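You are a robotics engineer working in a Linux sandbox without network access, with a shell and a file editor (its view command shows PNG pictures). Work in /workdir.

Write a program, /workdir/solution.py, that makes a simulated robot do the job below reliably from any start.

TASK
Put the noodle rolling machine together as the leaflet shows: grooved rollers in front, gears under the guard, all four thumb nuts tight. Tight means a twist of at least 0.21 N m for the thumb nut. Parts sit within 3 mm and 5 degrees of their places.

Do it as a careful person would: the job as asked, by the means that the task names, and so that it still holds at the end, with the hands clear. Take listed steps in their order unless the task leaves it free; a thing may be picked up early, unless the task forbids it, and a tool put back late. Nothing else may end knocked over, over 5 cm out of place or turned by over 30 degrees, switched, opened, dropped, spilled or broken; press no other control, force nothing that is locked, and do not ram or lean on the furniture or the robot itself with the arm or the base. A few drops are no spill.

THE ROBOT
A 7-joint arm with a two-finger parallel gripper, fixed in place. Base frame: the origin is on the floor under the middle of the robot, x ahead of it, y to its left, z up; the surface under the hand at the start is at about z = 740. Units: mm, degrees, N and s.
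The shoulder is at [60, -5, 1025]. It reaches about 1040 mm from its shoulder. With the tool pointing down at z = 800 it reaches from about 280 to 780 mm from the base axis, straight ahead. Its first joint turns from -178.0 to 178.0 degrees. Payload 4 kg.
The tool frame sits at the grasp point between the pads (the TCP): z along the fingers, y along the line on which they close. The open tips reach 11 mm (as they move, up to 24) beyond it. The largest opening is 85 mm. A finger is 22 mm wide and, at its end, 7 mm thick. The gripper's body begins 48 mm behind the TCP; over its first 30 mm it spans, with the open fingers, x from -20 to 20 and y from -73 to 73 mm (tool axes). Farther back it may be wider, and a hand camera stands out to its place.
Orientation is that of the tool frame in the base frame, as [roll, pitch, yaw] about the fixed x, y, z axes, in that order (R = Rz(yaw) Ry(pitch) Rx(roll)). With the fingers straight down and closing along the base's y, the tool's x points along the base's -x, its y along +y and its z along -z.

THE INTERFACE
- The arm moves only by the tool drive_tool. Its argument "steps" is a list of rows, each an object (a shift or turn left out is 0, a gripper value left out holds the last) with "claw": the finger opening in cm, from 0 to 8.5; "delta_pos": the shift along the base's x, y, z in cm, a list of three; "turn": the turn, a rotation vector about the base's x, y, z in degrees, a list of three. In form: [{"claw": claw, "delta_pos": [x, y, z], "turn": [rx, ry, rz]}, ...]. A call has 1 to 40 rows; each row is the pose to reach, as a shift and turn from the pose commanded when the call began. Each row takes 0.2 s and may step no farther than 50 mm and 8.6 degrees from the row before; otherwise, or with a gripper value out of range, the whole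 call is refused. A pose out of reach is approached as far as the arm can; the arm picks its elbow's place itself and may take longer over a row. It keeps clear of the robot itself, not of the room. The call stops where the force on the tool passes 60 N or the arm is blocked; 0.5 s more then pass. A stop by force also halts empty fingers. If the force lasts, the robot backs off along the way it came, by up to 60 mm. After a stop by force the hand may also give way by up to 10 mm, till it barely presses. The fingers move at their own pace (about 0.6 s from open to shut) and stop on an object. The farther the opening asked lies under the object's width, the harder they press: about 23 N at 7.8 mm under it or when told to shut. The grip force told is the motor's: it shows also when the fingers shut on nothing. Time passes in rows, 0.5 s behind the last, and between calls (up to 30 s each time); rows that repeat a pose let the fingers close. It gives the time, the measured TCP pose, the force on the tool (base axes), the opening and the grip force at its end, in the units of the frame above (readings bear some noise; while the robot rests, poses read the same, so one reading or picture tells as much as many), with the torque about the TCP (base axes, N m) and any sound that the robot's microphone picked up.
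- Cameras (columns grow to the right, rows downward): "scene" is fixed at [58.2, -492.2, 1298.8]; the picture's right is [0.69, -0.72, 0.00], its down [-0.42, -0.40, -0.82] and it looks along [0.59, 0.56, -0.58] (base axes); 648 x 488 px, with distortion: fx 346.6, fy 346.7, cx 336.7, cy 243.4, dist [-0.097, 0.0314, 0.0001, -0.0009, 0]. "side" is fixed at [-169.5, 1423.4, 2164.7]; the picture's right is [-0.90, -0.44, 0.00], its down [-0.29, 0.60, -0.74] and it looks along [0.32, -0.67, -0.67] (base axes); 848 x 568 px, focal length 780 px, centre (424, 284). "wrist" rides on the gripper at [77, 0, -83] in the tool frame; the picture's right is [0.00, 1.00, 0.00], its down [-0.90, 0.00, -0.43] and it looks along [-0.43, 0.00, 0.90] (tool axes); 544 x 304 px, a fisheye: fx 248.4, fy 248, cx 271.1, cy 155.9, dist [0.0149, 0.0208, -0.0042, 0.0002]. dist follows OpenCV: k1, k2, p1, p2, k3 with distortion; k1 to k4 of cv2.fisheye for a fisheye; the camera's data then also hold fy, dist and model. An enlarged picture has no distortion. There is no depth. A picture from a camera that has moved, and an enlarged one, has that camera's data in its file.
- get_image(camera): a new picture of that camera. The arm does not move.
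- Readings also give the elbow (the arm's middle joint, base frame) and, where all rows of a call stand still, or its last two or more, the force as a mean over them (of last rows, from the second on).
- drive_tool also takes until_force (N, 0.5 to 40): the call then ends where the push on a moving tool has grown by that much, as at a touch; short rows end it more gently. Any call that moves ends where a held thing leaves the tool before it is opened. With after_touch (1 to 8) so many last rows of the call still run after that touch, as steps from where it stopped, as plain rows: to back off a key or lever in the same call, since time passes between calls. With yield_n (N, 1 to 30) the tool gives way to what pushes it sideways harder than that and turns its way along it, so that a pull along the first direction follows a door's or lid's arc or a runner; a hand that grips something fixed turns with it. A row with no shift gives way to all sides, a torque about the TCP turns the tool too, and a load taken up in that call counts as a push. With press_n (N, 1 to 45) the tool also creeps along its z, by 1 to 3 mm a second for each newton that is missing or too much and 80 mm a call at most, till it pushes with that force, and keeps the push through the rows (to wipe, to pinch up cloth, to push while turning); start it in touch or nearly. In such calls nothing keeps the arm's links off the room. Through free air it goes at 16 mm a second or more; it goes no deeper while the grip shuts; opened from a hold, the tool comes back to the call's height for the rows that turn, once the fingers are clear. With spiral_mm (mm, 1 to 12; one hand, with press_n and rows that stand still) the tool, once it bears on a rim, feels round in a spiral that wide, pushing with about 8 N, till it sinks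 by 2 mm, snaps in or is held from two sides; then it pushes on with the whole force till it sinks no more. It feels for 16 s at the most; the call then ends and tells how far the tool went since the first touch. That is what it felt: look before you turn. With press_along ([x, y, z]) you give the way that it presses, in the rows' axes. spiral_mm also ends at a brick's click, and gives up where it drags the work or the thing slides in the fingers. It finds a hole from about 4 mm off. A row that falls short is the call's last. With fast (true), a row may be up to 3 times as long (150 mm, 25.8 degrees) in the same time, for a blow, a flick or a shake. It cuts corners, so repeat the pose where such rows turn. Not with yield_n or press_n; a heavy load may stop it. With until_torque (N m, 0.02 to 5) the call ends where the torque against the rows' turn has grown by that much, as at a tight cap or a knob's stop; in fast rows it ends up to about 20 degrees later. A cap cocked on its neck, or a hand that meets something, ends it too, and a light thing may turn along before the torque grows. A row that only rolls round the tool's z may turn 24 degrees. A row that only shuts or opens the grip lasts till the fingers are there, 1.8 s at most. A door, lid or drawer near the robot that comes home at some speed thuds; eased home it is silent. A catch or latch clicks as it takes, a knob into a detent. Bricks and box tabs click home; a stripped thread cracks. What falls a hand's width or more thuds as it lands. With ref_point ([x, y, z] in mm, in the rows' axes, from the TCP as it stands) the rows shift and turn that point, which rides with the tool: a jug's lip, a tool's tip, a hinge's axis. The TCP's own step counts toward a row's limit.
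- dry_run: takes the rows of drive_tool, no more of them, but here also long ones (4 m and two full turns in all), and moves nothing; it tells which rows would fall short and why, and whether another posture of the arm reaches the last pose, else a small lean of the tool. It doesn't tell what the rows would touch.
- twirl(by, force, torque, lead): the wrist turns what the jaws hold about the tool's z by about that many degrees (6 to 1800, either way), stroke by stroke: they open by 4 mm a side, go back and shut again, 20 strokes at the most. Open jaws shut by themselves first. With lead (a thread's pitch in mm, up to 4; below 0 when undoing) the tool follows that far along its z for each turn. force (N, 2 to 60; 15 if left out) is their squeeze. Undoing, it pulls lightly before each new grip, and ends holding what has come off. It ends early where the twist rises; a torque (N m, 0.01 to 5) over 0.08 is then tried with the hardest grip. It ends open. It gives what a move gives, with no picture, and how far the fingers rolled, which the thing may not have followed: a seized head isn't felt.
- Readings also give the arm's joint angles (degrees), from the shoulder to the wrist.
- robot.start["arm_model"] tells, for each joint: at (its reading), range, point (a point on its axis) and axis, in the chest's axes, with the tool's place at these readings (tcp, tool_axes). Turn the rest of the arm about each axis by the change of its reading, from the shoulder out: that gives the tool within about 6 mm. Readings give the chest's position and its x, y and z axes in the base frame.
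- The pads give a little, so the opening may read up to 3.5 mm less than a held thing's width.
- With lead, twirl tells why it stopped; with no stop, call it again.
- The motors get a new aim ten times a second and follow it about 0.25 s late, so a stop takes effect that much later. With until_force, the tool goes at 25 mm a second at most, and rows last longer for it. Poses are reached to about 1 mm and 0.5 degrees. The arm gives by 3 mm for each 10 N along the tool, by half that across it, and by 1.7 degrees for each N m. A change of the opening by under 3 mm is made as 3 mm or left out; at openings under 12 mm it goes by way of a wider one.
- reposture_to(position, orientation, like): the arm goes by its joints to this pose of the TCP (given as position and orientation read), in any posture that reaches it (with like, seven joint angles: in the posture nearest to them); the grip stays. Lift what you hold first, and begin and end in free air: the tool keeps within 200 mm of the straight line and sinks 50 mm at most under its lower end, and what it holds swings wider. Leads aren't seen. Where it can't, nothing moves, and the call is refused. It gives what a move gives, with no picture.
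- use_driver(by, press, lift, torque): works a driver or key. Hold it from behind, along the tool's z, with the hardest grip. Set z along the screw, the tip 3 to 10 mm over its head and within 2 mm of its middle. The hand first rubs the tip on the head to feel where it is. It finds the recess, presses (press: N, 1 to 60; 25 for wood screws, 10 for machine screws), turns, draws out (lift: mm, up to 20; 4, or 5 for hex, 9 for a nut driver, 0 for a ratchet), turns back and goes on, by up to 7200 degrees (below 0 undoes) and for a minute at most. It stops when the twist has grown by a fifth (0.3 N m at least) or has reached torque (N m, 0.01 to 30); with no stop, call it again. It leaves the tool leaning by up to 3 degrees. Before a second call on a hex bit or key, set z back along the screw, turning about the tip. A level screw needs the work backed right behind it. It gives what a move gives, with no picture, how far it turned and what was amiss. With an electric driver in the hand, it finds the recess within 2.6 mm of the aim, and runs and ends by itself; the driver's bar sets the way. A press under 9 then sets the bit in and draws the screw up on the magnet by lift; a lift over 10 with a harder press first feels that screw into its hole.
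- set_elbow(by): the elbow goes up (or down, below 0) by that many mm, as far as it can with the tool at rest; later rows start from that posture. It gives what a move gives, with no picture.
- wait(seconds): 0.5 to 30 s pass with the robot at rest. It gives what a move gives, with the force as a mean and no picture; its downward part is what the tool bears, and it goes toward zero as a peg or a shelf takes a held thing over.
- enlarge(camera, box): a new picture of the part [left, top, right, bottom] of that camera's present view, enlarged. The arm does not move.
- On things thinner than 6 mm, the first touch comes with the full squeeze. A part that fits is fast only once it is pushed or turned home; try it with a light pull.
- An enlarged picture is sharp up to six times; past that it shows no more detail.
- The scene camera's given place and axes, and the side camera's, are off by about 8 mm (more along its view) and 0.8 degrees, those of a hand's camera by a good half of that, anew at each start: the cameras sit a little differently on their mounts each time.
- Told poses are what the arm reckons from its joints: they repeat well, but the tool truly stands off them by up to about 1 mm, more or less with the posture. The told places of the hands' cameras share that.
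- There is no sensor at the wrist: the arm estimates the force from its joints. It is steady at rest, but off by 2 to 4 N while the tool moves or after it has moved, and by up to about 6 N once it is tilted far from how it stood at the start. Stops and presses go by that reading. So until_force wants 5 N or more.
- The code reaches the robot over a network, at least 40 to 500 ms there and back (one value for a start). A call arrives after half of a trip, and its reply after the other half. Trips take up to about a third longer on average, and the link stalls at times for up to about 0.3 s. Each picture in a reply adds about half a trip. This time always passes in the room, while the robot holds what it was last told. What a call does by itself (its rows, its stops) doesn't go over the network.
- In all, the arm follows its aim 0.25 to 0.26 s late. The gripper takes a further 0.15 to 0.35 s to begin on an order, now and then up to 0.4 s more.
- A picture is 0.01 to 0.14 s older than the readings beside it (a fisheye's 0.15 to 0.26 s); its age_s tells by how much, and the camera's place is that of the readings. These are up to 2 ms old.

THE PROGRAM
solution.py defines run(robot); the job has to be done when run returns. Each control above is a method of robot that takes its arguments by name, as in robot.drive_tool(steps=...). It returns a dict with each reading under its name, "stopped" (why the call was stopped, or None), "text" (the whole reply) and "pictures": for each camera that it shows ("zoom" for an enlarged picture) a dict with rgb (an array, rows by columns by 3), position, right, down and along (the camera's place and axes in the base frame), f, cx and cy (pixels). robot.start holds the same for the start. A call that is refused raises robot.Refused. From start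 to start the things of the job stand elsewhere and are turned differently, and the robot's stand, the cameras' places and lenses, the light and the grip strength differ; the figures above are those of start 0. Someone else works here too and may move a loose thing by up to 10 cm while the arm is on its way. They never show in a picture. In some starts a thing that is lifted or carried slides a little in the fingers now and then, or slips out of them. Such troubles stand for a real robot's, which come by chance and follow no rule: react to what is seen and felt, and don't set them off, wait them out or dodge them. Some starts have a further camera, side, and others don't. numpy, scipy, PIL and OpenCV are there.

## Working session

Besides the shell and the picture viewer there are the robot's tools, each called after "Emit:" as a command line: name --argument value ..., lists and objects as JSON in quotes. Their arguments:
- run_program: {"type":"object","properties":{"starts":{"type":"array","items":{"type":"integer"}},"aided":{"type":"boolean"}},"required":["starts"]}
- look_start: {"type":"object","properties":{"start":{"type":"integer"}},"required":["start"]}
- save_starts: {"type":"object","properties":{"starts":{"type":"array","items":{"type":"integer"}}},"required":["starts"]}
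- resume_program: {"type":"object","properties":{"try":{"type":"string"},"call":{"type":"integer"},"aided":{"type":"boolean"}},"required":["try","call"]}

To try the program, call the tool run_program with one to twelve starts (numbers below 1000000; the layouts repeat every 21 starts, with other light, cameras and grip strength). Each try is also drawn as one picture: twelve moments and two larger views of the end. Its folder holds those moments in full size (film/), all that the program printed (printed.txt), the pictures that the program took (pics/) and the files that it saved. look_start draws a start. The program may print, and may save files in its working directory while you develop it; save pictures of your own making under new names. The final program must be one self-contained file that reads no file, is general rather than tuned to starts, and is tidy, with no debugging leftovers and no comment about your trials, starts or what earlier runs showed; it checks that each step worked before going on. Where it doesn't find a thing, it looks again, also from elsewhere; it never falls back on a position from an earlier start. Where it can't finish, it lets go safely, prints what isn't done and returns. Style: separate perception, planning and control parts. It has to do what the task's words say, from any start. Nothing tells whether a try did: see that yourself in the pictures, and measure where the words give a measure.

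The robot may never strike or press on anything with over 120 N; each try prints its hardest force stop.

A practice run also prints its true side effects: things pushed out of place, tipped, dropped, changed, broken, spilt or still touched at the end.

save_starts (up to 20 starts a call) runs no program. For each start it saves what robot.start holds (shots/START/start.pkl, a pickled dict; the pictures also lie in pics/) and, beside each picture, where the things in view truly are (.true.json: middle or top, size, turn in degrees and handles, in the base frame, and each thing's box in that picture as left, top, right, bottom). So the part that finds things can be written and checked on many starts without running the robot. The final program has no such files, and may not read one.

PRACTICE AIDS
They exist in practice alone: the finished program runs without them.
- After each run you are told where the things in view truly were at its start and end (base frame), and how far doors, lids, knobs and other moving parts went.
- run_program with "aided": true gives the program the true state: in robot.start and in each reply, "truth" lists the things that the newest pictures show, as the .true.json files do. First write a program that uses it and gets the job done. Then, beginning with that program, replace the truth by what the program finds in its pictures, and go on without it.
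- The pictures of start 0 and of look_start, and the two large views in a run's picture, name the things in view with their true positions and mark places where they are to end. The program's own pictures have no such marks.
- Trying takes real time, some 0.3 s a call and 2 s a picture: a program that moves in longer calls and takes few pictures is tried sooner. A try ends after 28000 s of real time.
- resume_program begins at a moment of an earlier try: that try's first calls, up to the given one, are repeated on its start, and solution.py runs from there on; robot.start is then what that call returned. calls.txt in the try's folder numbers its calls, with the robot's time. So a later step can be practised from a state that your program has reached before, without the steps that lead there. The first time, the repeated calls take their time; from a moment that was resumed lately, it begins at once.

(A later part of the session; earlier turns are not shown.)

```bash
cd /workdir; cat src/c_vision.py
```

```text
# ======================================================================================
# Perception: pictures, fitting shapes to them, and finding things
# ======================================================================================

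BENCH_COLOUR = np.array([186.0, 158.0, 112.0])


def rise(value, low, high):
    return np.clip((value - low) / (high - low), 0.0, 1.0)


def nearest_pixel(image, pixels, *layer):
    columns = np.clip(np.rint(pixels[..., 0]), 0, image.shape[1] - 1).astype(int)
    rows = np.clip(np.rint(pixels[..., 1]), 0, image.shape[0] - 1).astype(int)
    return image[(rows, columns) + layer]


class View:
    """A picture without distortion, its camera's pose, and the shapes that stand before the lens."""

    def __init__(self, rgb, focal, centre, pose, screens=(), gain=1.0):
        self.rgb, self.focal, self.centre, self.pose = rgb, focal, np.array(centre, float), pose
        self.screens, self.gain = list(screens), gain
        self.size = np.array(rgb.shape[1::-1])
        self.tone = cv2.GaussianBlur(np.sqrt(255.0 * rgb.astype(np.float32)), (0, 0), 0.8)
        self.cache = {}

    @property
    def eye(self):
        return self.pose[:3, 3]

    def project(self, points):
        local = apply(inverse(self.pose), points)
        return local[..., :2] / np.maximum(local[..., 2:], 1.0) * self.focal + self.centre

    def contains(self, pixels, border=3):
        return ((pixels >= border) & (pixels < self.size - border)).all(-1)

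    def grain(self, point):
        """The size of a pixel at a point."""
        return max(apply(inverse(self.pose), point)[2], 20.0) / self.focal

    def shrunk(self, factor):
        if factor <= 1:
            return self
        if factor not in self.cache:
            rgb = cv2.resize(self.rgb, None, fx=1 / factor, fy=1 / factor, interpolation=cv2.INTER_AREA)
            self.cache[factor] = View(rgb, self.focal / factor, (self.centre + 0.5) / factor - 0.5, self.pose)
        small = self.cache[factor]
        small.pose, small.screens, small.gain = self.pose, self.screens, self.gain
        return small

    def shows(self, points, others=()):
        """Which points are in the picture and not behind the hand or one of the other things."""
        seen = self.contains(self.project(points))
        for shape, pose in self.screens + list(others):
            if not seen.any():
                break
            local, eye = apply(inverse(pose), points[seen]), apply(inverse(pose), self.eye)
            to_middle = shape.middle - eye
            if to_middle @ to_middle - (unit(local - eye) @ to_middle).max() ** 2 < (shape.radius + 2) ** 2:
                seen[seen] = ~shape.hides(eye, local, 0.8)
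        return seen

    def vacant(self, others, colour=None):
        """1 for the pixels that neither the hand nor a known thing takes up; with a colour, only solids of it count."""
        mask = np.ones(self.rgb.shape[:2], np.uint8)
        for shape, pose in self.screens + list(others):
            for solid in shape.solids:
                corners = apply(pose, solid.wire(1000 if isinstance(solid, Box) else solid.radius / 2))
                counts = colour is None or (solid.colour or shape.colour) in (colour, None)
                if counts and apply(inverse(self.pose), corners)[:, 2].min() > 2:
                    cv2.fillConvexPoly(mask, cv2.convexHull(np.rint(self.project(corners)).astype(np.int32)), 0)
        mask[[0, -1]] = mask[:, [0, -1]] = 0
        return mask

    def paint(self, name):
        """How well each pixel matches a named colour, from 0 to 1."""
        if "red" not in self.cache:
            red, green, blue = cv2.split(cv2.GaussianBlur(self.rgb, (0, 0), 0.7).astype(np.float32)
                                         * np.float32(self.gain) + 6)
            warm, yellow = np.log(red / green), np.log(green / blue)
            light = (red + green + blue) / (BENCH_COLOUR.sum() + 18)
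            tint, redness = yellow + 0.5 * np.abs(warm), warm - 0.6 * yellow
            plain = rise(tint, 0.37, 0.31)
            self.cache.update(
                red=rise(redness, 0.10, 0.25), green=rise(warm, -0.05, -0.2),
                brass=rise(yellow, 0.42, 0.58) * rise(redness, 0.1, 0.0) * rise(warm, -0.15, -0.05),
                pale=plain * rise(light, 0.45, 0.65), grey=rise(tint, 0.30, 0.20) * rise(light, 0.5, 0.7),
                dark=np.maximum(plain * rise(light, 0.95, 0.7), rise(light, 0.42, 0.3) * rise(np.abs(warm), 0.5, 0.35)),
                wood=rise(np.hypot(warm - 0.15, 0.7 * (yellow - 0.34)), 0.1, 0.06) * rise(light, 0.3, 0.4))
            self.cache["polished"] = np.maximum(self.cache["grey"], 0.5 * self.cache["wood"])  # it may mirror the bench
        return self.cache[name]

    def contours(self):
        """How strong an edge runs through or next to each pixel, for eight directions of its normal."""
        if "contours" not in self.cache:
            dx, dy = (cv2.Sobel(self.tone, cv2.CV_32F, *order, scale=0.25) for order in ((1, 0), (0, 1)))
            layers = []
            for angle in np.arange(8) * np.pi / 8:
                across = np.linalg.norm(dx * np.cos(angle) + dy * np.sin(angle), axis=2)
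                along = np.linalg.norm(dy * np.cos(angle) - dx * np.sin(angle), axis=2)
                strength = np.maximum(across - along, 0).astype(np.float32) ** 2
                layers.append(cv2.blur(cv2.dilate(strength / (strength + 100), np.ones((3, 3))), (3, 3)))
            self.cache["contours"] = np.stack(layers, 2)
        return self.cache["contours"]


class Tracing:
    """The edges of a posed shape in one view: where they should lie, and the contrast across them."""

    def __init__(self, shape, pose, view, others, reach):
        points, tangents, self.silhouette, _ = shape.outline(apply(inverse(pose), view.eye))
        points, tangents = apply(pose, points), tangents @ pose[:3, :3].T
        seen = view.shows(points, others)
        self.view, self.points, self.silhouette = view, points[seen], self.silhouette[seen]
        self.pixels = view.project(self.points)
        along = unit(view.project(self.points + 0.1 * tangents[seen]) - self.pixels)
        self.normals = along[:, ::-1] * [-1, 1]
        self.weights = np.where(self.silhouette, 1.0, 0.4)
        self.offsets = np.arange(-reach, reach + 0.1, 0.5)
        self.contrast = np.zeros((0, len(self.offsets)))
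        if seen.any():
            steps = np.arange(-reach - 0.5, reach + 0.6, 0.5)[None, :, None] * self.normals[:, None]
            lines = [(self.pixels[:, None] + steps + side * along[:, None]).astype(np.float32) for side in (-1.5, 0, 1.5)]
            profile = sum(cv2.remap(view.tone, line, None, cv2.INTER_CUBIC, borderMode=cv2.BORDER_REPLICATE)
                          for line in lines) / 3
            self.contrast = np.linalg.norm(profile[:, 2:] - profile[:, :-2], axis=2)

    def slopes(self, pivot):
        """How far each edge moves across itself for each of the six motions of a pivot frame."""
        motions = [pivot @ twist(0.01 * row) @ inverse(pivot) for row in np.eye(6)]
        return np.column_stack([((self.view.project(apply(m, self.points)) - self.pixels) * self.normals).sum(1)
                                for m in motions]) / 0.01

    def matches(self):
        """The offset and the trust of the picture's edge that goes with each sample."""
        before, peak, after = self.contrast[:, :-2], self.contrast[:, 1:-1], self.contrast[:, 2:]
        offsets, reach = self.offsets[1:-1], self.offsets[-1]
        merit = np.sqrt(peak) * ((peak >= before) & (peak > after) & (peak > 2.5))
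        best = np.arange(len(peak)), (merit * np.exp(-1.1 * (offsets / reach) ** 2)).argmax(1)
        fine = offsets + 0.25 * (before - after) / np.minimum(before - 2 * peak + after, -1e-6)
        return np.where(merit[best] > 0, fine[best], 0.0), np.minimum(merit[best] ** 2 / 10, 1.0)


def rough_fit(shape, pose, views, pivot, spread, others=()):
    """Searches the whole spread of poses for the one that lays the most edges on edges."""
    random = np.random.default_rng(0)
    for _ in range(2):
        sway = 2.2 * (np.max(spread[:3]) + 0.7 * np.radians(np.max(spread[3:])) * shape.radius)
        middle = apply(pose, shape.middle)
        small = [view.shrunk(int(np.clip(sway / view.grain(middle) / 22 + 0.7, 1, 4))) for view in views]
        reach = int(np.clip(max(sway / view.grain(middle) for view in small), 6, 40))
        tracings = [Tracing(shape, pose, view, others, reach) for view in small]
        thin = slice(None, None, 1 + sum(len(t.points) for t in tracings) // 500)
        slopes = np.vstack([t.slopes(pivot) for t in tracings])[thin]
        if len(slopes) < 10:
            return pose
        power = np.vstack([t.contrast for t in tracings])[thin].astype(np.float32) ** 2
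        power = power / (power + 50) * np.concatenate([t.weights for t in tracings])[thin, None]
        best = np.zeros((1, 6))
        for level in range(4):
            width = max(1, int(reach / 2 ** (level + 1)))
            eased = cv2.blur(cv2.dilate(power, np.ones((1, width | 1))), ((width + 1) | 1, 1))
            tried = np.vstack([best, best[random.integers(len(best), size=1200)]
                               + random.normal(size=(1200, 6)) * spread * 0.45 ** level])
            columns = np.clip(np.rint(2 * (tried @ slopes.T + reach)), 0, 4 * reach).astype(int)
            merit = eased[np.arange(len(slopes)), columns].mean(1) - 0.004 * ((tried / spread) ** 2).sum(1)
            best = tried[np.argsort(-merit)[:10]]
        pose = pivot @ twist(best[0]) @ inverse(pivot) @ pose
        spread = 0.3 * spread
    return pose


def weigh(tracing, reach):
    offsets, trust = tracing.matches()
    weights = trust * tracing.weights / (1 + (4 * offsets / reach) ** 2)
    return offsets, weights * min(1.0, 150 / max(len(offsets), 1)) / 0.5 ** 2


def fine_fit(bodies, views, pivot, spread, others=(), change=np.zeros(6), reaches=(5, 4, 3, 2.5, 2.5)):
    """The motion that best lays the edges of some (shape, pose) pairs, moved as one, on the pictures' edges.

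    They move about the pivot frame, by about the spread (three shifts, three turns).
    """
    stiffness = np.array(spread, float) ** -2
    for reach in reaches:
        normal, right = np.diag(stiffness), -change * stiffness
        posed = [(shape, pivot @ twist(change) @ inverse(pivot) @ pose) for shape, pose in bodies]
        for view, (k, body) in itertools.product(views, enumerate(posed)):
            tracing = Tracing(*body, view, list(others) + posed[:k] + posed[k + 1:], reach)
            slopes, (offsets, weights) = tracing.slopes(pivot), weigh(tracing, reach)
            normal, right = normal + (slopes.T * weights) @ slopes, right + slopes.T @ (weights * offsets)
        change = untwist(twist(np.linalg.solve(normal, right)) @ twist(change))
    return pivot @ twist(change) @ inverse(pivot)


def fit(shape, pose, views, pivot, spread, others=()):
    """The pose, within about the spread of a guess, that best explains the pictures' edges."""
    rough = rough_fit(shape, pose, views, pivot, np.array(spread, float), others)
    change = untwist(inverse(pivot) @ rough @ inverse(pose) @ pivot)
    return fine_fit([(shape, pose)], views, pivot, spread, others, change) @ pose


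def skin_in_sight(shape, pose, eye, count):
    """About so many skin points that face the eye and have a colour of their own, and those colours."""
    eye = apply(inverse(pose), eye)
    facing = (unit(eye - shape.skin[:, :3]) * shape.skin[:, 3:]).sum(1)
    chance = np.random.default_rng(0).random(len(facing))
    rows = np.flatnonzero((facing > chance) & (shape.colours != "steel"))
    rows = rows[::1 + len(rows) // (2 * count)]
    rows = rows[~shape.hides(eye, shape.skin[rows, :3] + 0.5 * shape.skin[rows, 3:], 0.0)]
    return apply(pose, shape.skin[rows, :3]), shape.colours[rows]


def edge_support(shape, pose, view, others):
    """For each sample of the silhouette, how well an edge of the picture lies on it."""
    tracing = Tracing(shape, pose, view, others, 3)
    offsets, trust = tracing.matches()
    return (np.minimum(2 * trust, 1) * rise(np.abs(offsets), 1.8, 0.8))[tracing.silhouette]


def agreement(shape, pose, views, others=()):
    """How well a posed shape explains the pictures, from 0 to 1, by its edges and by its colours."""
    edges, colours = [], []
    for view in views:
        view = view.shrunk(int(np.clip(0.45 / view.grain(apply(pose, shape.middle)), 1, 4)))
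        edges += list(edge_support(shape, pose, view, others))
        points, names = skin_in_sight(shape, pose, view.eye, 150)
        seen = view.shows(points, others)
        colours += [nearest_pixel(view.paint("polished" if name == "grey" else name), pixel)
                    for name, pixel in zip(names[seen], view.project(points[seen]))]
    if len(edges) < 15 or len(colours) < 5:
        return 0.0
    return float(np.mean(edges) * min(1.0, np.mean(colours) / 0.7))


def coarse(shape, view, point):
    """The view, made as coarse as a search for the shape allows."""
    return view.shrunk(int(np.clip(max(shape.radius / 45, 0.8) / view.grain(point) + 0.5, 1, 5)))


@functools.lru_cache(maxsize=None)
def aspect(shape, colour, eye):
    """A few skin points of a colour, and a few silhouette points with their tangents, as an eye sees them."""
    skin, names = skin_in_sight(shape, np.eye(4), np.array(eye), 40)
    points, tangents, silhouette, _ = shape.outline(np.array(eye))
    rows = np.flatnonzero(silhouette)[::1 + silhouette.sum() // 80]
    return skin[names == colour], points[rows], tangents[rows]


def sweep(shape, colour, rests, view, spots, vacant):
    """Tries each resting pose at each spot on the bench; gives (merit, pose) for the likeliest ones."""
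    paint, contours = view.paint(colour) * vacant, view.contours() * vacant[..., None]
    to_camera, found = inverse(view.pose), []
    cells = np.unique(np.floor(spots[:, :2] / 80), axis=0, return_inverse=True)[1].ravel()

    def lookup(points, steps):
        x, y, z = (points[:, k].astype(np.float32) + steps[:, k, None] for k in range(3))
        scale = view.focal / np.maximum(z, 1)
        columns, rows = (np.clip(u * scale + (middle + 0.5), 0, size - 1).astype(np.int32)
                         for u, middle, size in zip((x, y), view.centre.tolist(), view.size.tolist()))
        return rows, columns

    for cell in range(cells.max() + 1):
        places = spots[cells == cell]
        anchor = places.mean(0)
        steps = ((places - anchor) @ to_camera[:3, :3].T).astype(np.float32)
        for rest in rests:
            local = to_camera @ moved(rest, anchor)
            skin, points, tangents = aspect(shape, colour, tuple(np.round(-local[:3, 3] @ local[:3, :3] / 50) * 50))
            pixels = lookup(apply(local, skin), steps)
            inside = paint[pixels].sum(1) / np.maximum(vacant[pixels].sum(1), 0.6 * len(skin) + 1)
            likely = np.flatnonzero(inside > 0.55)
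            if len(likely):
                points, tangents = apply(local, points), tangents @ local[:3, :3].T
                along = tangents[:, :2] - points[:, :2] * tangents[:, 2:] / points[:, 2:]
                layers = np.rint(np.arctan2(along[:, 0], -along[:, 1]) / (np.pi / 8)).astype(int) % 8
                pixels = lookup(points, steps[likely])
                edges = contours[pixels + (layers,)].sum(1) / np.maximum(vacant[pixels].sum(1), 0.75 * len(points))
                merit = 0.5 * inside[likely] + edges
                found.append((merit.max(), moved(rest, places[likely[merit.argmax()]])))
    return sorted(found, key=lambda item: -item[0])
```

```bash
cd /workdir; cat src/d_finding.py
```

```text
def camera_pose(picture):
    pose = frame(picture["position"], picture["right"], picture["down"], picture["along"])
    pose[:3, :3] = Rotation.from_matrix(pose[:3, :3]).as_matrix()
    return pose


def fixed_view(picture):
    """The view of one of the cameras in the room."""
    matrix = np.array([[picture["f"], 0, picture["cx"]], [0, picture["f"], picture["cy"]], [0, 0, 1]])
    rgb = cv2.undistort(picture["rgb"], matrix, np.array(picture.get("dist", np.zeros(5)), float))
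    return View(rgb, picture["f"], (picture["cx"], picture["cy"]), camera_pose(picture))


def grid(pose, x, y, step):
    """Points of a level grid in a frame, at the height of that frame."""
    flat = np.mgrid[x[0]:x[1]:step, y[0]:y[1]:step].reshape(2, -1).T
    return apply(pose, np.column_stack([flat, np.zeros(len(flat))]))


def find_base(view):
    """The machine's frame as a far view shows it, or None."""
    spots = grid(shift(z=BENCH_HEIGHT), (-300, 1000), (-900, 900), 7)
    pixels = view.project(spots + PLATE * Z)
    red = cv2.erode(view.paint("red"), np.ones((9, 9)))
    spots = spots[(nearest_pixel(red, pixels) > 0.5) & view.shows(spots)]
    if not len(spots):
        return None
    rests, small = [turn(Z, yaw) @ shift(z=PLATE) for yaw in range(-90, 90, 5)], coarse(BASE, view, spots.mean(0))
    found = sweep(BASE, "red", rests, small, spots, small.vacant(()))
    if found:
        pose = fit(BASE, found[0][1], [view], found[0][1], (6, 6, 6, 0.7, 0.7, 3))
        if agreement(BASE, pose, [view]) > 0.55:
            return pose
    return None


def bench_gain(views, machine):
    """The gain for each colour that gives the bench round the base its standard colour."""
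    spots = grid(machine @ shift(z=-PLATE), (-200, 150), (-260, 260), 6)
    colours = [nearest_pixel(view.rgb, view.project(spots[view.shows(spots, [(BASE, machine)])])) for view in views]
    return BENCH_COLOUR / np.median(np.vstack(colours), axis=0)


def calibrate(views, machine, spread):
    """The machine's frame and the correction of the hand camera's pose that make views of the base agree."""
    sightings = []
    for view in views:
        seen = fit(BASE, machine, [view], machine, (spread, spread, spread, 0.6, 0.6, 1.0))
        seen = fine_fit([(BASE, seen)], [view], seen, (3, 3, 3, 0.6, 0.6, 0.6)) @ seen
        if agreement(BASE, seen, [view]) > 0.5:
            tracing = Tracing(BASE, seen, view, (), 2.5)
            slopes, weights = tracing.slopes(seen), weigh(tracing, 2.5)[1]
            doubt = np.linalg.inv((slopes.T * weights) @ slopes) + np.diag([0.15, 0.15, 0.15, 0.05, 0.05, 0.05]) ** 2
            sightings.append((view.pose, seen, np.linalg.cholesky(np.linalg.inv(doubt)).T))

    def mismatch(change):
        pose, correction = machine @ twist(change[:6]), twist(change[6:])
        errors = [root @ untwist(inverse(seen) @ camera @ inverse(correction) @ inverse(camera) @ pose)
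                  for camera, seen, root in sightings]
        return np.concatenate(errors + [change[6:] / [8, 8, 8, 1, 1, 1], pose[:2, 2] / 0.002,
                                        [(pose[2, 3] - BENCH_HEIGHT - PLATE) / 1.0]])

    if len(sightings) < 4:
        return None
    solution = least_squares(mismatch, np.zeros(12), loss="soft_l1", f_scale=1.5)
    print('calib', len(sightings), len(views), np.round(solution.x, 2), 'rms', np.sqrt(np.mean(solution.fun ** 2)).round(2))  # DEV
    return machine @ twist(solution.x[:6]), twist(solution.x[6:])


def bench_limits(views, machine):
    """The ranges of x and y, in the machine's frame, that the bench top spans."""
    xs, ys = np.arange(-400, 600, 5), np.arange(-900, 900, 5)
    spots = grid(machine @ shift(z=-PLATE), (-400, 600), (-900, 900), 5)
    wood = sum(nearest_pixel(view.paint("wood"), view.project(spots)) * view.contains(view.project(spots)) for view in views)
    wood = cv2.morphologyEx((wood.reshape(len(xs), -1) > 0.7).astype(np.uint8), cv2.MORPH_OPEN, np.ones((3, 3)))
    _, labels, stats, _ = cv2.connectedComponentsWithStats(wood)
    top = labels == 1 + stats[1:, cv2.CC_STAT_AREA].argmax()
    return xs[top.sum(1) > 25][[0, -1]], ys[top.sum(0) > 20][[0, -1]]


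def find_leaflet(views, machine):
    """The pose of the leaflet's board, which leans behind the base."""
    lean = turn(Y, 29)
    rim = np.vstack([np.linspace((0, -1, 0), (0, 1, 0), 24)] + [np.linspace((0, s, 0), (0, s, 1), 12) for s in SIGNS])
    inner, outer = (apply(lean, rim * [0, 210 - inset, 100] + [0, 0, inset]) for inset in (5, -5))
    spots = grid(machine @ shift(z=-PLATE), (120, 280), (-120, 120), 3)
    best = (-np.inf, None)
    for yaw in range(-8, 9):
        rest, merit = frame((0, 0, 0), *(machine @ turn(Z, yaw))[:3, :3].T), 0
        for view, (points, colour) in itertools.product(views, ((inner, "pale"), (outer, "wood"))):
            pixels = view.project(spots[:, None] + apply(rest, points))
            merit = merit + ((nearest_pixel(view.paint(colour), pixels) - 0.5) * view.contains(pixels)).sum(1)
        best = max(best, (merit.max(), moved(rest, spots[merit.argmax()])), key=lambda item: item[0])
    return fit(LEAFLET, best[1] @ lean, views, best[1], (4, 4, 0.7, 0.1, 1, 1))


def level_frame(pose):
    """The upright frame at a pose's origin that is turned as the pose is."""
    return shift(*place_of(pose)) @ turn(Z, bearing(pose[:3, 0]))


def sightings(kind, pose, views, others):
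    """The three views at most that show most of a thing."""
    shares = [view.shows(skin_in_sight(kind.shape, pose, view.eye, 40)[0], others).mean() for view in views]
    return [views[k] for k in np.argsort(shares)[::-1][:3] if shares[k] > max(0.3, 0.6 * max(shares))]


def likeness(kind, pose, views, others):
    """The agreement of a thing with the views, with extra weight on what tells it from its like."""
    merit = agreement(kind.shape, pose, views, others)
    if kind.telltale is not None:
        support = np.concatenate([edge_support(kind.telltale, pose, view, others) for view in views])
        merit *= 0.6 + 0.4 * (support.mean() if len(support) > 10 else 0.5)
    return merit


def refit(thing, views, others):
    """Refines the pose of a resting thing, and gives its likeness."""
    thing.pose = fit(thing.kind.shape, thing.pose, views, level_frame(thing.pose), thing.play, others)
    return likeness(thing.kind, thing.pose, views, others)


def fit_in_hand(kind, pose, view, tool):
    """The refined pose of a held part, and its agreement; a part that has slid is searched for more widely."""
    best = fit(kind.shape, pose, [view], tool, (1.5, 0.5, 1.0, 0.5, 0.5 if kind is NUT else 1.5, 0.5))
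    merit = agreement(kind.shape, best, [view]) + 0.08
    down = unit(tool[:3, :3] @ (-Z @ tool[:3, :3] * [1, 0, 1]))
    for tilt, sunk in itertools.product(both_ways(10), (0, 8, 16, 24)):
        if merit < 0.85:
            guess = moved(tool @ turn(Y, tilt) @ inverse(tool) @ pose, sunk * down)
            wide = fit(kind.shape, guess, [view], tool, (4, 0.5, 4, 0.7, 5, 0.7))
            best, merit = max((best, merit), (wide, agreement(kind.shape, wide, [view])), key=lambda item: item[1])
    return best, merit


def guesses(kind, rests, views, area, others, beneath):
    """Rough poses of a kind, with their merits, in an area (a level frame and its ranges of x and y)."""
    shape, found = kind.shape, []
    for view in views:
        view = coarse(shape, view, place_of(area[0]))
        grain, vacant = view.grain(place_of(area[0])), view.vacant(others) * view.vacant(beneath, kind.colour)
        spots = grid(*area, 2 * grain)
        mask = cv2.morphologyEx((view.paint(kind.colour) > 0.5) * vacant, cv2.MORPH_OPEN, np.ones((3, 3)))
        reach = 2 * int((75 if kind is RACK else 0.15 * shape.radius + 4) / grain) + 1
        pixels = view.project(spots + Z * apply(rests[0], shape.middle)[2] * 1.5)
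        spots = spots[(nearest_pixel(cv2.dilate(mask, np.ones((reach, reach))), pixels) > 0) & view.contains(pixels)]
        yaws = spaced(0, kind.period, np.degrees((7 if beneath else 4.5) * grain / shape.radius))
        turned = [turn(Z, yaw) @ rest for rest in rests for yaw in (yaws[:1] if kind is NUT and abs(rest[2, 2]) > 0.99 else yaws)]
        if len(spots):
            found += sweep(shape, kind.colour, turned, view, spots, vacant)
    return found


def search(kind, rests, views, areas, count, others, beneath=()):
    """Things of a kind that the views show in some areas, the likeliest first.

    They lie beside the other things, or perched on those that are beneath.
    """
    shape, tried, found = kind.shape, [], []
    rough = [guess for area in areas for guess in guesses(kind, rests, views, area, others, beneath)]
    others = [*others, *beneath]
    for merit, pose in sorted(rough, key=lambda item: -item[0]):
        if merit < 0.75 or len(tried) >= 2 * count + (25 if beneath else 5):
            break
        if all(abs(old[2, 3] - pose[2, 3]) > 4 or
               shape.distance(apply(inverse(old) @ pose, shape.sketch)).max() > 0.1 * shape.radius + 2 for old in tried):
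            tried.append(pose)
            thing, seen_in = Thing(kind, pose, perched=bool(beneath)), sightings(kind, pose, views, others)
            if seen_in:
                thing.merit = refit(thing, seen_in, others)
                explained = np.mean([shape.outline(apply(inverse(thing.pose), view.eye))[2].sum() for view in seen_in])
                found.append((thing.merit * explained ** 0.3, thing))
    return [thing for _, thing in sorted(found, key=lambda item: -item[0])]
DEBUG = []  # DEV


class Scene:
    """What is known of the bench: the machine, the fixtures and the parts."""

    def __init__(self, machine):
        self.machine, self.parts, self.holders = machine, [], []
        self.last_seen, self.unreviewed, self.misses = {}, [], []
        self.limits = np.array([[-300, 340], [-650, 650]])
        self.leaflet, self.unseen = None, [((140, 400), (-350, 300), (0, 290)), ((-300, 400), (-700, 700), (0, 100))]

    @property
    def bench(self):
        return level_frame(self.machine) @ shift(z=-PLATE)

    def bodies(self, *without):
        """Everything that stands on the bench, as (shape, pose) pairs."""
        things = [thing.body for thing in self.parts + self.holders if thing not in without]
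        return [(BASE, self.machine)] + [(LEAFLET, self.leaflet)] * (self.leaflet is not None) + things

    def obstacles(self, *without):
        """Everything that the hand must keep clear of, but for the bench top."""
        room = [(WALL, self.bench @ shift(self.limits[0, 1])), ROBOT_STAND]
        return self.bodies(*without) + room + [(block_of_room(*box), self.machine) for box in self.unseen]

    def surroundings(self, *without):
        return self.obstacles(*without) + [(BENCH, self.bench)]

    def inland(self, points):
        """How far points are from the bench's edge."""
        local = apply(inverse(self.bench), points)[..., :2]
        return np.minimum(local - self.limits[:, 0], self.limits[:, 1] - local).min(-1)

    def drop_risk(self, points):
        """How bad it is to lose a part at these points: high up, over the machine, or near the bench's edge."""
        local = apply(inverse(self.bench), points)
        beside = np.max(np.abs(local[:, :2]) - [75, 95], axis=1)
        return 20 * rise(self.inland(points), 90, 0) + 3 * rise(beside, 30, 0) + local[:, 2] / 60

    def assembly(self, *without):
        return [(BASE, self.machine)] + [part.body for part in self.parts if part.fitted and part not in without]

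    def loose(self, kind=None):
        return [part for part in self.parts if not part.fitted and kind in (None, part.kind)]

    def missing(self, kind):
        return kind.count - sum(thing.kind is kind for thing in self.parts + self.holders)

    def chart(self, views):
        """Finds the bench's edges and the leaflet in views from above."""
        self.limits, self.leaflet = np.array(bench_limits(views, self.machine)), find_leaflet(views, self.machine)
        self.unseen = []

    def area_round(self, point, reach):
        """The part of the bench round a point: a level frame and its ranges of x and y."""
        middle = np.clip(apply(inverse(self.bench), point)[:2], self.limits[:, 0] + 60, self.limits[:, 1] - 60)
        return self.bench @ shift(*middle), *np.clip(self.limits - middle[:, None], -reach, reach)

    def forget(self, part, last_seen):
        self.parts.remove(part)
        self.last_seen[part.kind] = last_seen
        self.unreviewed.append(last_seen)

    def plausible(self, thing):
        """Whether a thing can be where it seems to be: on the bench, in free room, and not twice looked for in vain."""
        behind, aside, _ = apply(inverse(level_frame(self.leaflet)), thing.middle)
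        return (self.inland(thing.middle) > 5 and (behind < 15 or abs(aside) > 205)
                and sum(np.linalg.norm((thing.pose - miss)[:3, 2:] * [40, 1]) < 20 for miss in self.misses) < 2
                and all(np.linalg.norm(thing.middle - other.middle) > 15 for other in self.parts if other.kind is thing.kind)
                and (thing.kind in (RACK, STAND) or clearance(*thing.body, self.bodies(), 0.0) > -4))

    def admit(self, found, least):
        """Takes over the things found that match well enough, as long as some are missing; gives the new parts."""
        known = len(self.parts)
        for thing in found:
            DEBUG.append((thing.kind.name, thing.merit, self.plausible(thing), thing))  # DEV
            if thing.merit > least and self.missing(thing.kind) and self.plausible(thing):
                (self.parts if thing.kind in PARTS else self.holders).append(thing)
                note('  found', thing.kind.name, thing.middle, thing.kind.rank(thing.pose), thing.perched, 'm%d' % (100 * thing.merit)) if self.last_seen else None  # DEV
        return self.parts[known:]

    def prune(self, views):
        """Forgets the loose parts that the views don't show in their places."""
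        for part in self.loose():
            others, points = self.bodies(part), apply(part.pose, part.kind.shape.sketch)
            seen_in = [view for view in views if view.shows(points, others).mean() > 0.7][:3]
            if seen_in and likeness(part.kind, part.pose, seen_in, others) < 0.4 and refit(part, seen_in, others) < 0.45:
                note('  gone', part.kind.name, part.middle)  # DEV
                self.forget(part, part.middle)

    def find_flat(self, views, area, fallen):
        """Searches an area of the bench for what is missing, and gives the parts found."""
        found = []
        for kind in PARTS[:7] + [RACK, STAND] * (not self.parts) + PARTS[7:]:
            if self.missing(kind):
                rests = sum(kind.rests, []) if fallen or kind is WHEEL else kind.rests[0]
                found += self.admit(search(kind, rests, views, [area], self.missing(kind), self.bodies()), 0.55 if fallen else 0.45)
        return found

    def search_perched(self, kind, views, areas):
        beside = [(LEAFLET, self.leaflet)] + [part.body for part in self.loose()]
        return search(kind, kind.leaning, views, areas, self.missing(kind), beside,
                      self.assembly() + [holder.body for holder in self.holders])

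    def find_perched(self, views, area):
        """Searches just over an area, and on the machine, for missing parts that lean or lie on something."""
        levels = ([(area[0] @ shift(z=height), *area[1:]) for height in (3, 15)]
                  + [(self.machine @ shift(z=height), (-90, 100), (-125, 115)) for height in (45, 70, 90, 110)])
        return [part for kind in PARTS if self.missing(kind) for part in self.admit(self.search_perched(kind, views, levels), 0.62)]

    def reconsider(self, part, views):
        """Puts in a part's stead what close views show of its kind there, flat or perched; that may be nothing."""
        self.parts.remove(part)
        kind, lowest = part.kind, apply(part.pose, part.kind.shape.sketch)[:, 2].min()
        flat, *raised = ((shift(*part.middle[:2], height), (-25, 25), (-25, 25))
                         for height in (self.bench[2, 3], lowest - 8, lowest, lowest + 8))
        found = search(kind, sum(kind.rests, []), views, [flat], 1, self.bodies()) + self.search_perched(kind, views, raised)
        part.merit = refit(part, views, self.bodies())
        if not self.admit(sorted(found + [part], key=lambda thing: 0.05 * thing.perched - thing.merit), 0.65):
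            self.misses += [part.pose] * 2

    def local_correction(self, view, near, hidden_by):
        """The small motion that takes the assembly to where a close view shows it."""
        pivot = shift(*near) @ turn(Z, bearing(self.machine[:3, 0]))
        coarse_view = view.shrunk(int(np.clip(0.25 / view.grain(near) + 0.5, 1, 3)))
        return fine_fit(self.assembly(), [coarse_view], pivot, (0.6, 0.6, 0.3, 0.03, 0.03, 0.12), hidden_by,
                        reaches=(8, 6, 4, 3, 2.5))


def knurl_angle(view, pose):
    """How far a thumb nut is turned, within the angle between two ridges of its knurl."""
    angles = np.radians(bearing(view.eye - place_of(pose)) + np.arange(-51.5, 51.5, 0.5))
    radii = np.linspace(13, 15, 12)[:, None]
    rim = np.stack(np.broadcast_arrays(radii * np.cos(angles), radii * np.sin(angles), NUT_TOP - 0.5), -1)
    shade = cv2.remap(view.tone.mean(2), view.project(rim + place_of(pose)).astype(np.float32), None, cv2.INTER_LINEAR).min(0)
    shade = shade - np.polyval(np.polyfit(angles, shade, 2), angles)
    return np.degrees(np.angle(shade @ np.exp(1j * KNURL_RIDGES * angles))) / KNURL_RIDGES
```

```bash
cd /workdir; cat src/f_grasps.py
```

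```text
# ======================================================================================
# Planning: grasps, seats and moves
# ======================================================================================

@dataclass(eq=False)
class Grasp:
    """The tool's pose in a part's frame, and the part's width between the pads.

    With a skew, the hand comes turned so far about the vertical, and the shutting fingers swing the part after it.
    """
    tool: np.ndarray
    width: float
    cost: float
    skew: float = 0.0

    def on(self, pose):
        """The tool's pose for taking a part that lies at a pose."""
        tool = pose @ self.tool
        if self.skew:
            pivot = shift(*apply(tool, (tip_reach(self.width) - 8) * Z))
            tool = pivot @ turn(Z, self.skew) @ inverse(pivot) @ tool
        return tool


def both_ways(*angles):
    return (0,) + tuple(sign * angle for angle in angles for sign in SIGNS)


ALL_ROUND = tuple(range(-165, 181, 15))
GOOD_ENOUGH = 6.0  # the cost up to which a part goes straight into its seat


def pinches(point, closing, width, depths, tilts=(0,), approach=-Z, asides=(0,), cost=0.0, frames=(np.eye(4),)):
    """Grasps about a point, tilted about the closing line.

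    The finger tips reach beyond the point by one of the depths and stand off it by one of the asides; the first is best.
    """
    grasps = []
    for (rank, depth), aside, tilt, sign in itertools.product(enumerate(depths), asides, tilts, SIGNS):
        y, z = sign * closing, turn(closing, tilt)[:3, :3] @ approach
        tool = frame(point + (depth - tip_reach(width)) * z + aside * np.cross(y, z), np.cross(y, z), y, z)
        grasps += [Grasp(base @ tool, width, cost + 0.25 * rank + abs(aside) / 30) for base in frames]
    return grasps


def wheel_grasps():
    rolls = [turn(X, roll) for roll in ALL_ROUND]
    rim = pinches((0, 0, 36), X, 16, (6, 10), both_ways(20), frames=rolls)
    hub = pinches((9, 0, 0), Y, 24, (0,), both_ways(20, 40, 60), -X, (0, -11, 11), 2.0, rolls[:12])
    handle = pinches((-22, 0, 26), Y, 13.8, (8, 3), both_ways(30, 60), X, cost=2.0,
                     frames=[shift(z=26) @ roll @ shift(z=-26) for roll in rolls[:12:2]])
    return rim + hub + handle


def feed_table_grasps():
    ends = [np.eye(4), turn(Z, 180)]
    return (pinches((0, 0, 48), Y, 53, (4.5, 10), ALL_ROUND)
            + pinches((50, 0, 50), Y, 53, (12,), ALL_ROUND, cost=2.5, frames=ends)
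            + pinches((0, 0, 15), X, 60, (8, 3), ALL_ROUND, cost=2.0)
            + pinches((58.8, 0, 58), X, 2.6, (6, 3, 0), both_ways(15, 30, 45), cost=5.0, frames=ends))


ROLLS = [turn(X, roll) for roll in both_ways(12, 24)]
ROLLER_GRASPS = pinches((4, 0, 0), Y, 32, (8,), both_ways(12, 24), asides=(0, -25, 25), frames=ROLLS)
GRASPS = {
    FRAME: pinches((0, 0, 82), X, 18, (23, 16, 6), both_ways(10, 20, 35))
    + pinches((0, 0, 80), Y, 46.4, (-4, -8), ALL_ROUND, cost=3.0),
    BAR: pinches((0, 0, 6), X, 17.8, (3.8, 1), both_ways(15) + (165, 180, 195), asides=(0, -12, 12))
    + pinches((0, 0, 6), Z, 12, (0,), (0, 180), X, cost=1.0),
    BLOCK: pinches((0, 0, 11), X, 24.8, (4, 0), ALL_ROUND, asides=(0, -4, 4))
    + pinches((0, 0, 11), Y, 22, (4, 1), ALL_ROUND, asides=(0, -4, 4), cost=1.0),
    NUT: pinches((0, 0, 9.5), X, 29, (6.5, 3), ALL_ROUND, asides=(0, -5, 5), frames=[turn(Z, yaw) for yaw in range(0, 180, 15)]),
    GUARD: pinches((-5.1, 0, 90), X, 18.8, (8, 18), both_ways(10, 20, 35, 50))
    + pinches((-7, 54, 60), Y, 4, (5, 1), ALL_ROUND, cost=3.0) + pinches((-7, -54, 60), Y, 4, (5, 1), ALL_ROUND, cost=3.0),
    FEED_TABLE: feed_table_grasps(), WHEEL: wheel_grasps(), GROOVED: ROLLER_GRASPS, SMOOTH: ROLLER_GRASPS, DRIVE: ROLLER_GRASPS}


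def twins(shape):
    """The turns about its middle that leave a block or a bar looking the same."""
    return [shift(*shape.middle) @ spin @ shift(*-shape.middle) for spin in (np.eye(4), turn(Z, 180), turn(X, 180), turn(Y, 180))]


@functools.lru_cache(maxsize=None)
def set_down_poses(kind, rank):
    """The poses, each with a cost, from which a part that is let go comes to lie in the rests of a rank."""
    shape, rests = kind.shape, kind.rests[rank]
    if kind is WHEEL:
        return [(abs(rest[2, 2] + 1) * (rank == 0), rest) for rest in rests]
    if kind in (BLOCK, BAR):
        rests = [rest @ twin for rest in rests for twin in twins(shape)]
    if kind is NUT and rank == 1:
        rests = [rest @ turn(Z, yaw) for rest in rests for yaw in ALL_ROUND]
    tilts = {BAR: [(Y, 48), (Y, -48)], BLOCK: [(axis, 20) for axis in (X, -X, Y, -Y)],
             NUT: [(heading(yaw), 25) for yaw in ALL_ROUND] * (rank == 0)}.get(kind, [])
    return ([(0.0, resting(shape, rest)) for rest in rests]
            + [(1.0, resting(shape, turn(*tilt) @ rest)) for rest in rests for tilt in tilts])


@dataclass(eq=False)
class Seat:
    """A part's place in the machine's frame, and how the part gets there.

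    The part may sit there with any of the turns. The hand brings it to let_go from that place, after a travel
    along the way from where it enters, and presses so much further. The guide is the seat of the part that it goes on.
    """
    name: str
    kind: Kind
    pose: np.ndarray
    travel: float
    turns: list
    way: np.ndarray = dataclasses.field(default_factory=lambda: -Z)
    let_go: np.ndarray = dataclasses.field(default_factory=lambda: np.eye(4))
    guide: "Seat" = None
    press: float = 2.5
    part: Thing = None

    def nominal(self, machine, pose):
        """The allowed pose that is nearest to a given one, in the machine's frame."""
        return min((self.pose @ spin for spin in self.turns), key=lambda place: gap(machine @ place, pose)[1])


def seats_of_leaflet():
    """The places of the parts, in the leaflet's order."""
    def at(x, y, z):
        return shift(x, y, z) @ turn(Z, -90)

    ends, sides, rows = [np.eye(4), turn(Z, 180)], {"left": STUD_Y, "right": -STUD_Y}, {"front": -1, "rear": 1}
    seats = [Seat(f"{side} frame", FRAME, at(0, y, 0), STUD_TOP, ends) for side, y in sides.items()]
    for name, kind, x, z in (("lower front", GROOVED, -SLOT_X, LOWER_AXLE), ("lower rear", SMOOTH, SLOT_X, LOWER_AXLE),
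                             ("upper front", GROOVED, -SLOT_X, UPPER_AXLE), ("drive", DRIVE, SLOT_X, UPPER_AXLE)):
        seats.append(Seat(f"{name} roller", kind, at(x, 0, z), FRAME_TOP + 6 - z, ROLLS))
    corners = [(f"{row} {side}", sign, y) for (side, y), (row, sign) in itertools.product(sides.items(), rows.items())]
    drive, lip = seats[-1], shift(14, 0, 0)
    seats += [Seat(f"{name} block", BLOCK, at(sign * SLOT_X, y, UPPER_AXLE + 6), 17, twins(BLOCK.shape),
                   let_go=shift(z=6), guide=seats[y < 0], press=0) for name, sign, y in corners]
    seats += [Seat(f"{side} bar", BAR, at(0, y, FRAME_TOP), STUD_TOP - FRAME_TOP, twins(BAR.shape))
              for side, y in sides.items()]
    seats += [Seat(f"{name} nut", NUT, at(sign * STUD_X, y, BAR_TOP), STUD_TOP - BAR_TOP - 8,
                   [turn(Z, yaw) for yaw in range(0, 360, 30)], let_go=shift(z=8)) for name, sign, y in corners]
    return seats + [
        Seat("feed table", FEED_TABLE, at(POST_X, 0, 0), 5, ends, let_go=shift(z=POST_TOP - 5) @ turn(X, -4)),
        Seat("gear guard", GUARD, at(0, -111.5, 0), 82, ends[:1], press=0,
             let_go=shift(-1.2, 0, 2) @ lip @ turn(Y, 6) @ inverse(lip)),
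        Seat("hand wheel", WHEEL, at(SLOT_X, SHAFT_SHOULDER + 13.5, UPPER_AXLE), 24,
             [turn(X, roll) for roll in range(0, 360, 15)], -Y, shift(-6), drive, 0)]


@dataclass
class Move:
    """Taking a part with a grasp, from fingers opened so wide, and leaving it at a pose: in a seat or on the bench."""
    part: Thing
    grasp: Grasp
    opening: float
    goal: np.ndarray
    seat: Seat = None
    attempts: int = 0


def fit_in_seat(seat, machine, views, others):
    """The pose of a part in a seat that best explains the views, and how well it does."""
    shape = seat.kind.shape
    places = [machine @ seat.pose @ spin for spin in (seat.turns if seat.kind is WHEEL else seat.turns[:1])]
    nominal = max(places, key=lambda place: agreement(shape, place, views, others))
    spread = np.array(seat.kind.play) * [0.6, 0.4, 0, 0, 0, 0.3] + [0, 0, 0.1, 0.03, 0.03, 0]
    pose = max((fit(shape, nominal @ shift(along), views, level_frame(nominal), spread, others)
                for along in (both_ways(5) if seat.kind in ROLLERS else [0])), key=lambda place: agreement(shape, place, views, others))
    note('  inspect %.2f' % agreement(shape, pose, views, others), untwist(inverse(nominal) @ pose))  # DEV
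    dump('inspect', views, [(shape, pose)], others)  # DEV
    return pose, agreement(shape, pose, views, others)


def settled(kind, pose, bench):
    """The pose in which a part comes to rest when it is let go just so; its given pose if that isn't on the bench."""
    if kind not in (BLOCK, BAR, NUT):
        return pose
    up = max(np.vstack([np.eye(3), -np.eye(3)]), key=lambda axis: axis @ pose[2, :3])
    if kind is NUT and not up[2]:
        up = unit(pose[2, :3] * [1, 1, 0])
    up = pose[:3, :3] @ up
    tilt = turn(unit(np.cross(up, Z)), angle_between(up, Z)) @ moved(pose, -place_of(pose))
    return moved(resting(kind.shape, tilt), np.r_[apply(pose, kind.shape.middle)[:2], bench[2, 3]])


def run_out(kind, pose):
    """The poses that a part may pass once it is set down: the wheel rolls on until its handle hangs lowest."""
    if kind is not WHEEL or abs(pose[2, 0]) > 0.3:
        return []
    angle = math.atan2(pose[2, 1], -pose[2, 2])
    return [moved(pose @ turn(X, math.degrees(roll)), 42 * roll * np.cross(pose[:3, 0], Z))
            for roll in spanning(-0.15 * angle, 1.15 * angle, 0.6)]


def lean_of(tool):
    return math.degrees(math.acos(max(-1.0, min(1.0, -tool[2, 2]))))


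def awkwardness(tool, lean_weight):
    """What a tool pose costs; infinite if it is out of reach."""
    strain = Posture(tool).strain() if lean_of(tool) < 78 else 1.0
    return np.inf if strain >= 1.0 else 2.0 * strain ** 2 + lean_weight * lean_of(tool)


def way_up(part, tool, opening, obstacles):
    """The direction in which to lift a part: straight up, unless something hangs over it."""
    def room(way):
        steps = [distance * way for distance in (8, 16, 28)]
        return min(hand_room([moved(tool, step) for step in steps], opening, obstacles),
                   *(clearance(part.kind.shape, moved(part.pose, step), obstacles, 0.0) + 1.5 for step in steps))

    slanted = [unit(Z + slope * heading(side)) for slope in (0.6, 1.5) for side in range(0, 360, 45)]
    return Z if room(Z) > 0 else max([Z] + slanted, key=room)


def above_bench(tool, opening, height):
    """Whether the hand keeps off a bench of some height."""
    lowest = [(shape.sketch @ tool[2, :3]).min() + tool[2, 3] - height for shape in (hand_shape(round(opening)), WRIST)]
    return lowest[0] > 1.0 and lowest[1] > 9.0


def hand_room(poses, opening, obstacles):
    """The least room, up to 6 mm, that the fingers keep at these poses; the wrist and the arm need more."""
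    room = open_room(poses, WRIST.wire, obstacles, 14.0) - 8.0
    for pose in poses:
        room = clearance(hand_shape(round(min(opening, 85))), pose, obstacles, room) if room > 0 else room
    return room


class Planner:
    """Chooses grasps for one part, given the things that count as obstacles."""

    def __init__(self, scene, part, ignored=(), skews=(0,)):
        self.scene, self.part, self.ignored, self.skews = scene, part, ignored, skews
        self.obstacles = scene.obstacles(part, *ignored)
        self.loose = [other.body for other in scene.loose() if other is not part and other not in ignored]

    def taking(self, pose, grasp):
        """The cost of tightness and the finger opening for taking the part where it lies at a pose."""
        tool, shape, best = grasp.on(pose), self.part.kind.shape, (np.inf, None)
        poses = [tool @ shift(z=-back) for back in (0, 15, 35, 60)]
        if grasp.skew:
            before, after = (clearance(shape, at, self.obstacles, 0.0) for at in (pose, tool @ inverse(grasp.tool)))
            if after < before - 8:
                return best
        if Posture(poses[-1]).strain() < 1.05:
            for margin in (14, 9, 6, 3.5):
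                opening = min(grasp.width + margin + 0.7 * abs(grasp.skew), 85)
                if hand_room(poses[:2], opening, [(shape, pose)]) > 0.8:
                    room = hand_room(poses, opening, self.obstacles)
                    cost = (14 - margin) / 10 + 3 * rise(room, 5, 1) if room > 1.0 else np.inf
                    best = min(best, (cost, opening), key=lambda item: item[0])
                    if room > 5:
                        break
        return best

    def seating(self, goal, grasp, seat):
        """The cost of tightness for leaving the part in its seat."""
        way = self.scene.machine[:3, :3] @ seat.way
        poses = [moved(goal, -back * way) for back in np.linspace(0, seat.travel + 15, 5)]
        tools = [pose @ grasp.tool for pose in poses]
        if Posture(tools[-1]).strain() > 1.0 or min(clearance(self.part.kind.shape, pose, self.loose, 3) for pose in poses) < 3:
            return np.inf
        if hand_room(tools, grasp.width + 8, self.loose) < 3:
            return np.inf
        room = hand_room(tools, grasp.width + 2, self.obstacles) + 2 * (self.part.kind is FEED_TABLE)
        return rise(room, 4, 0) if room > 0 else np.inf

    def grasps(self, pose):
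        """The grasps that the arm reaches on the part at a pose, with their costs, cheapest first."""
        grasps = [dataclasses.replace(grasp, skew=skew, cost=grasp.cost + abs(skew) / 8)
                  for grasp in GRASPS[self.part.kind] for skew in self.skews
                  if lean_of(pose @ grasp.tool) < 78 and (skew == 0 or abs((pose @ grasp.tool)[2, 1]) < 0.2)]
        rated = [(grasp.cost + awkwardness(grasp.on(pose), 0.05), grasp) for grasp in grasps
                 if above_bench(pose @ grasp.tool, grasp.width, self.scene.bench[2, 3])]
        return sorted((item for item in rated if item[0] < np.inf), key=lambda item: item[0])

    def to_seat(self, pose, seat):
        """The best move of the part from a pose straight into its seat, and its cost."""
        goals = [self.scene.machine @ seat.pose @ seat.let_go @ spin for spin in seat.turns]
        best = (np.inf, None)
        for cost, grasp in self.grasps(pose):
            if cost >= best[0]:
                break
            ends = [(awkwardness(goal @ grasp.tool, 0.06), goal) for goal in goals]
            ends = sorted((end for end in ends if cost + end[0] < best[0]), key=lambda end: end[0])[:3]
            tightness, opening = self.taking(pose, grasp) if ends else (np.inf, None)
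            for more, goal in ends:
                total = cost + tightness + more
                total += self.seating(goal, grasp, seat) if total < best[0] else np.inf
                if total < best[0]:
                    best = (total, Move(self.part, grasp, opening, goal, seat))
        return best

    def free_places(self):
        """Points on the bench with room for the part, within easy reach, the nearest to it first."""
        scene, shape = self.scene, self.part.kind.shape
        edge = shape.radius * np.array([0.7, -0.7]) + [25, -25]
        spots = grid(scene.bench, *(scene.limits + edge), 30)
        machine_room = (block_of_room((-110, 130), (-160, 190), (-20, 200)), scene.machine)
        room = np.min([other.distance(apply(inverse(there), spots[:, None] + np.outer([5, 20, 70], Z)).reshape(-1, 3))
                       .reshape(-1, 3).min(1) for other, there in self.obstacles + [machine_room]], axis=0)
        reach = np.linalg.norm((spots - SHOULDER)[:, :2], axis=1)
        cost = (np.abs(reach - 520) + 0.15 * np.linalg.norm(spots - self.part.middle, axis=1)
                + 4 * np.maximum(shape.radius + 45 - room, 0))
        places = []
        for spot in spots[np.argsort(cost)][np.sort(cost) < 600]:
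            if all(np.linalg.norm(spot - place) > 70 for place in places):
                places.append(spot)
        return places[:6]

    def turnings(self, pose, rank):
        """The few cheapest ways to take the part and lay it in the rests of a rank: (cost, grasp, opening, rest)."""
        ways, found, checked = [], [], {}
        for cost, grasp in self.grasps(pose):
            for extra, rest in set_down_poses(self.part.kind, rank):
                tool = rest @ grasp.tool
                if lean_of(tool) < 78 and above_bench(tool, grasp.width + 6, 0.0):
                    ways.append((cost + extra + 0.03 * lean_of(tool), grasp, rest))
        for cost, grasp, rest in sorted(ways, key=lambda way: way[0]):
            if grasp not in checked:
                tightness, opening = checked[grasp] = self.taking(pose, grasp)
                found += [(cost + tightness, grasp, opening, rest)] * (opening is not None)
            if len(found) >= 8:
                break
        return found

    def set_downs(self, rank):
        """Moves of the part to free places, into the rests of a rank; a few for each place."""
        turnings = self.turnings(self.part.pose, rank)
        for place in self.free_places() if turnings else []:
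            moves = [(cost, Move(self.part, grasp, opening, moved(turn(Z, yaw) @ rest, place)))
                     for cost, grasp, opening, rest in turnings for yaw in range(0, 360, 30)]
            moves = [(cost + awkwardness(move.goal @ move.grasp.tool, 0.0), move) for cost, move in moves]
            goals = []
            for cost, move in sorted(moves, key=lambda item: item[0])[:40]:
                if (cost < np.inf and len(goals) < 6 and all(gap(move.goal, goal)[1] > 25 for goal in goals)
                        and clearance(self.part.kind.shape, move.goal, self.obstacles, 20) >= 20
                        and hand_room([move.goal @ move.grasp.tool], move.grasp.width + 10, self.obstacles) > 5
                        and all(clearance(self.part.kind.shape, pose, self.obstacles, 8) >= 8 and self.scene.inland(place_of(pose)) > 60
                                for pose in run_out(self.part.kind, move.goal))):
                    goals.append(move.goal)
                    yield move

    def to_bench(self, seat):
        """A move of the part to a free place, where it lies as well as can be.

        Best is a pose from which it goes into its seat, next one from which it can be turned further.
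        """
        later = Planner(self.scene, self.part, self.ignored)
        for rank in range(self.part.kind.rank(self.part.pose) + 1):
            best = (np.inf, None)
            for move in self.set_downs(rank):
                cost = later.to_seat(move.goal, seat)[0]
                if cost < GOOD_ENOUGH:
                    return move
                if rank:
                    cost = min([cost] + [10 + way[0] for better in range(rank) for way in later.turnings(move.goal, better)])
                best = min(best, (min(cost, 100), move), key=lambda item: item[0])
            if best[1]:
                return best[1]
        return None


def plan_rescue(scene, seats):
    """A move, to a free place, of a part that the growing machine would shut in; None if there is no such part."""
    for part in scene.loose():
        own = [k for k, seat in enumerate(seats) if seat.kind is part.kind and seat.part is None]
        if own and np.linalg.norm(part.middle - place_of(scene.machine)) < 260:
            later = Planner(scene, part, scene.loose())
            later.obstacles += [(seat.kind.shape, scene.machine @ seat.pose) for seat in seats[:own[-1]] if seat.part is None]
            if not any(later.taking(part.pose, grasp)[0] < 2.5 for _, grasp in later.grasps(part.pose)):
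                move = Planner(scene, part).to_bench(seats[own[0]])
                if move:
                    return move
    return None


def plan_move(scene, seat, seats):
    """The next move toward filling a seat: of a part into it, or of a part or what hinders it to a free place."""
    parts = scene.loose(seat.kind)
    cost, move = min((Planner(scene, part).to_seat(part.pose, seat) for part in parts), key=lambda item: item[0])
    if cost < GOOD_ENOUGH:
        return move
    for part in parts:
        others = [other for other in scene.loose() if other is not part]
        others.sort(key=lambda other: min(np.linalg.norm(other.middle - point)
                                          for point in (part.middle, place_of(scene.machine @ seat.pose))))
        for hindrances in [[other] for other in others[:4]] + [others[:2], others[:3]]:
            if Planner(scene, part, hindrances).to_seat(part.pose, seat)[0] < min(cost - 1, GOOD_ENOUGH):
                for other in hindrances:
                    its_seat = next(later for later in seats if later.kind is other.kind and later.part is None)
                    clearing = Planner(scene, other).to_bench(its_seat)
                    if clearing:
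                        return clearing
    planners = (Planner(scene, part, skews=skews) for skews in ((0,), both_ways(15, 30, 42)) for part in parts)
    return next(filter(None, (planner.to_bench(seat) for planner in planners)), move)
```

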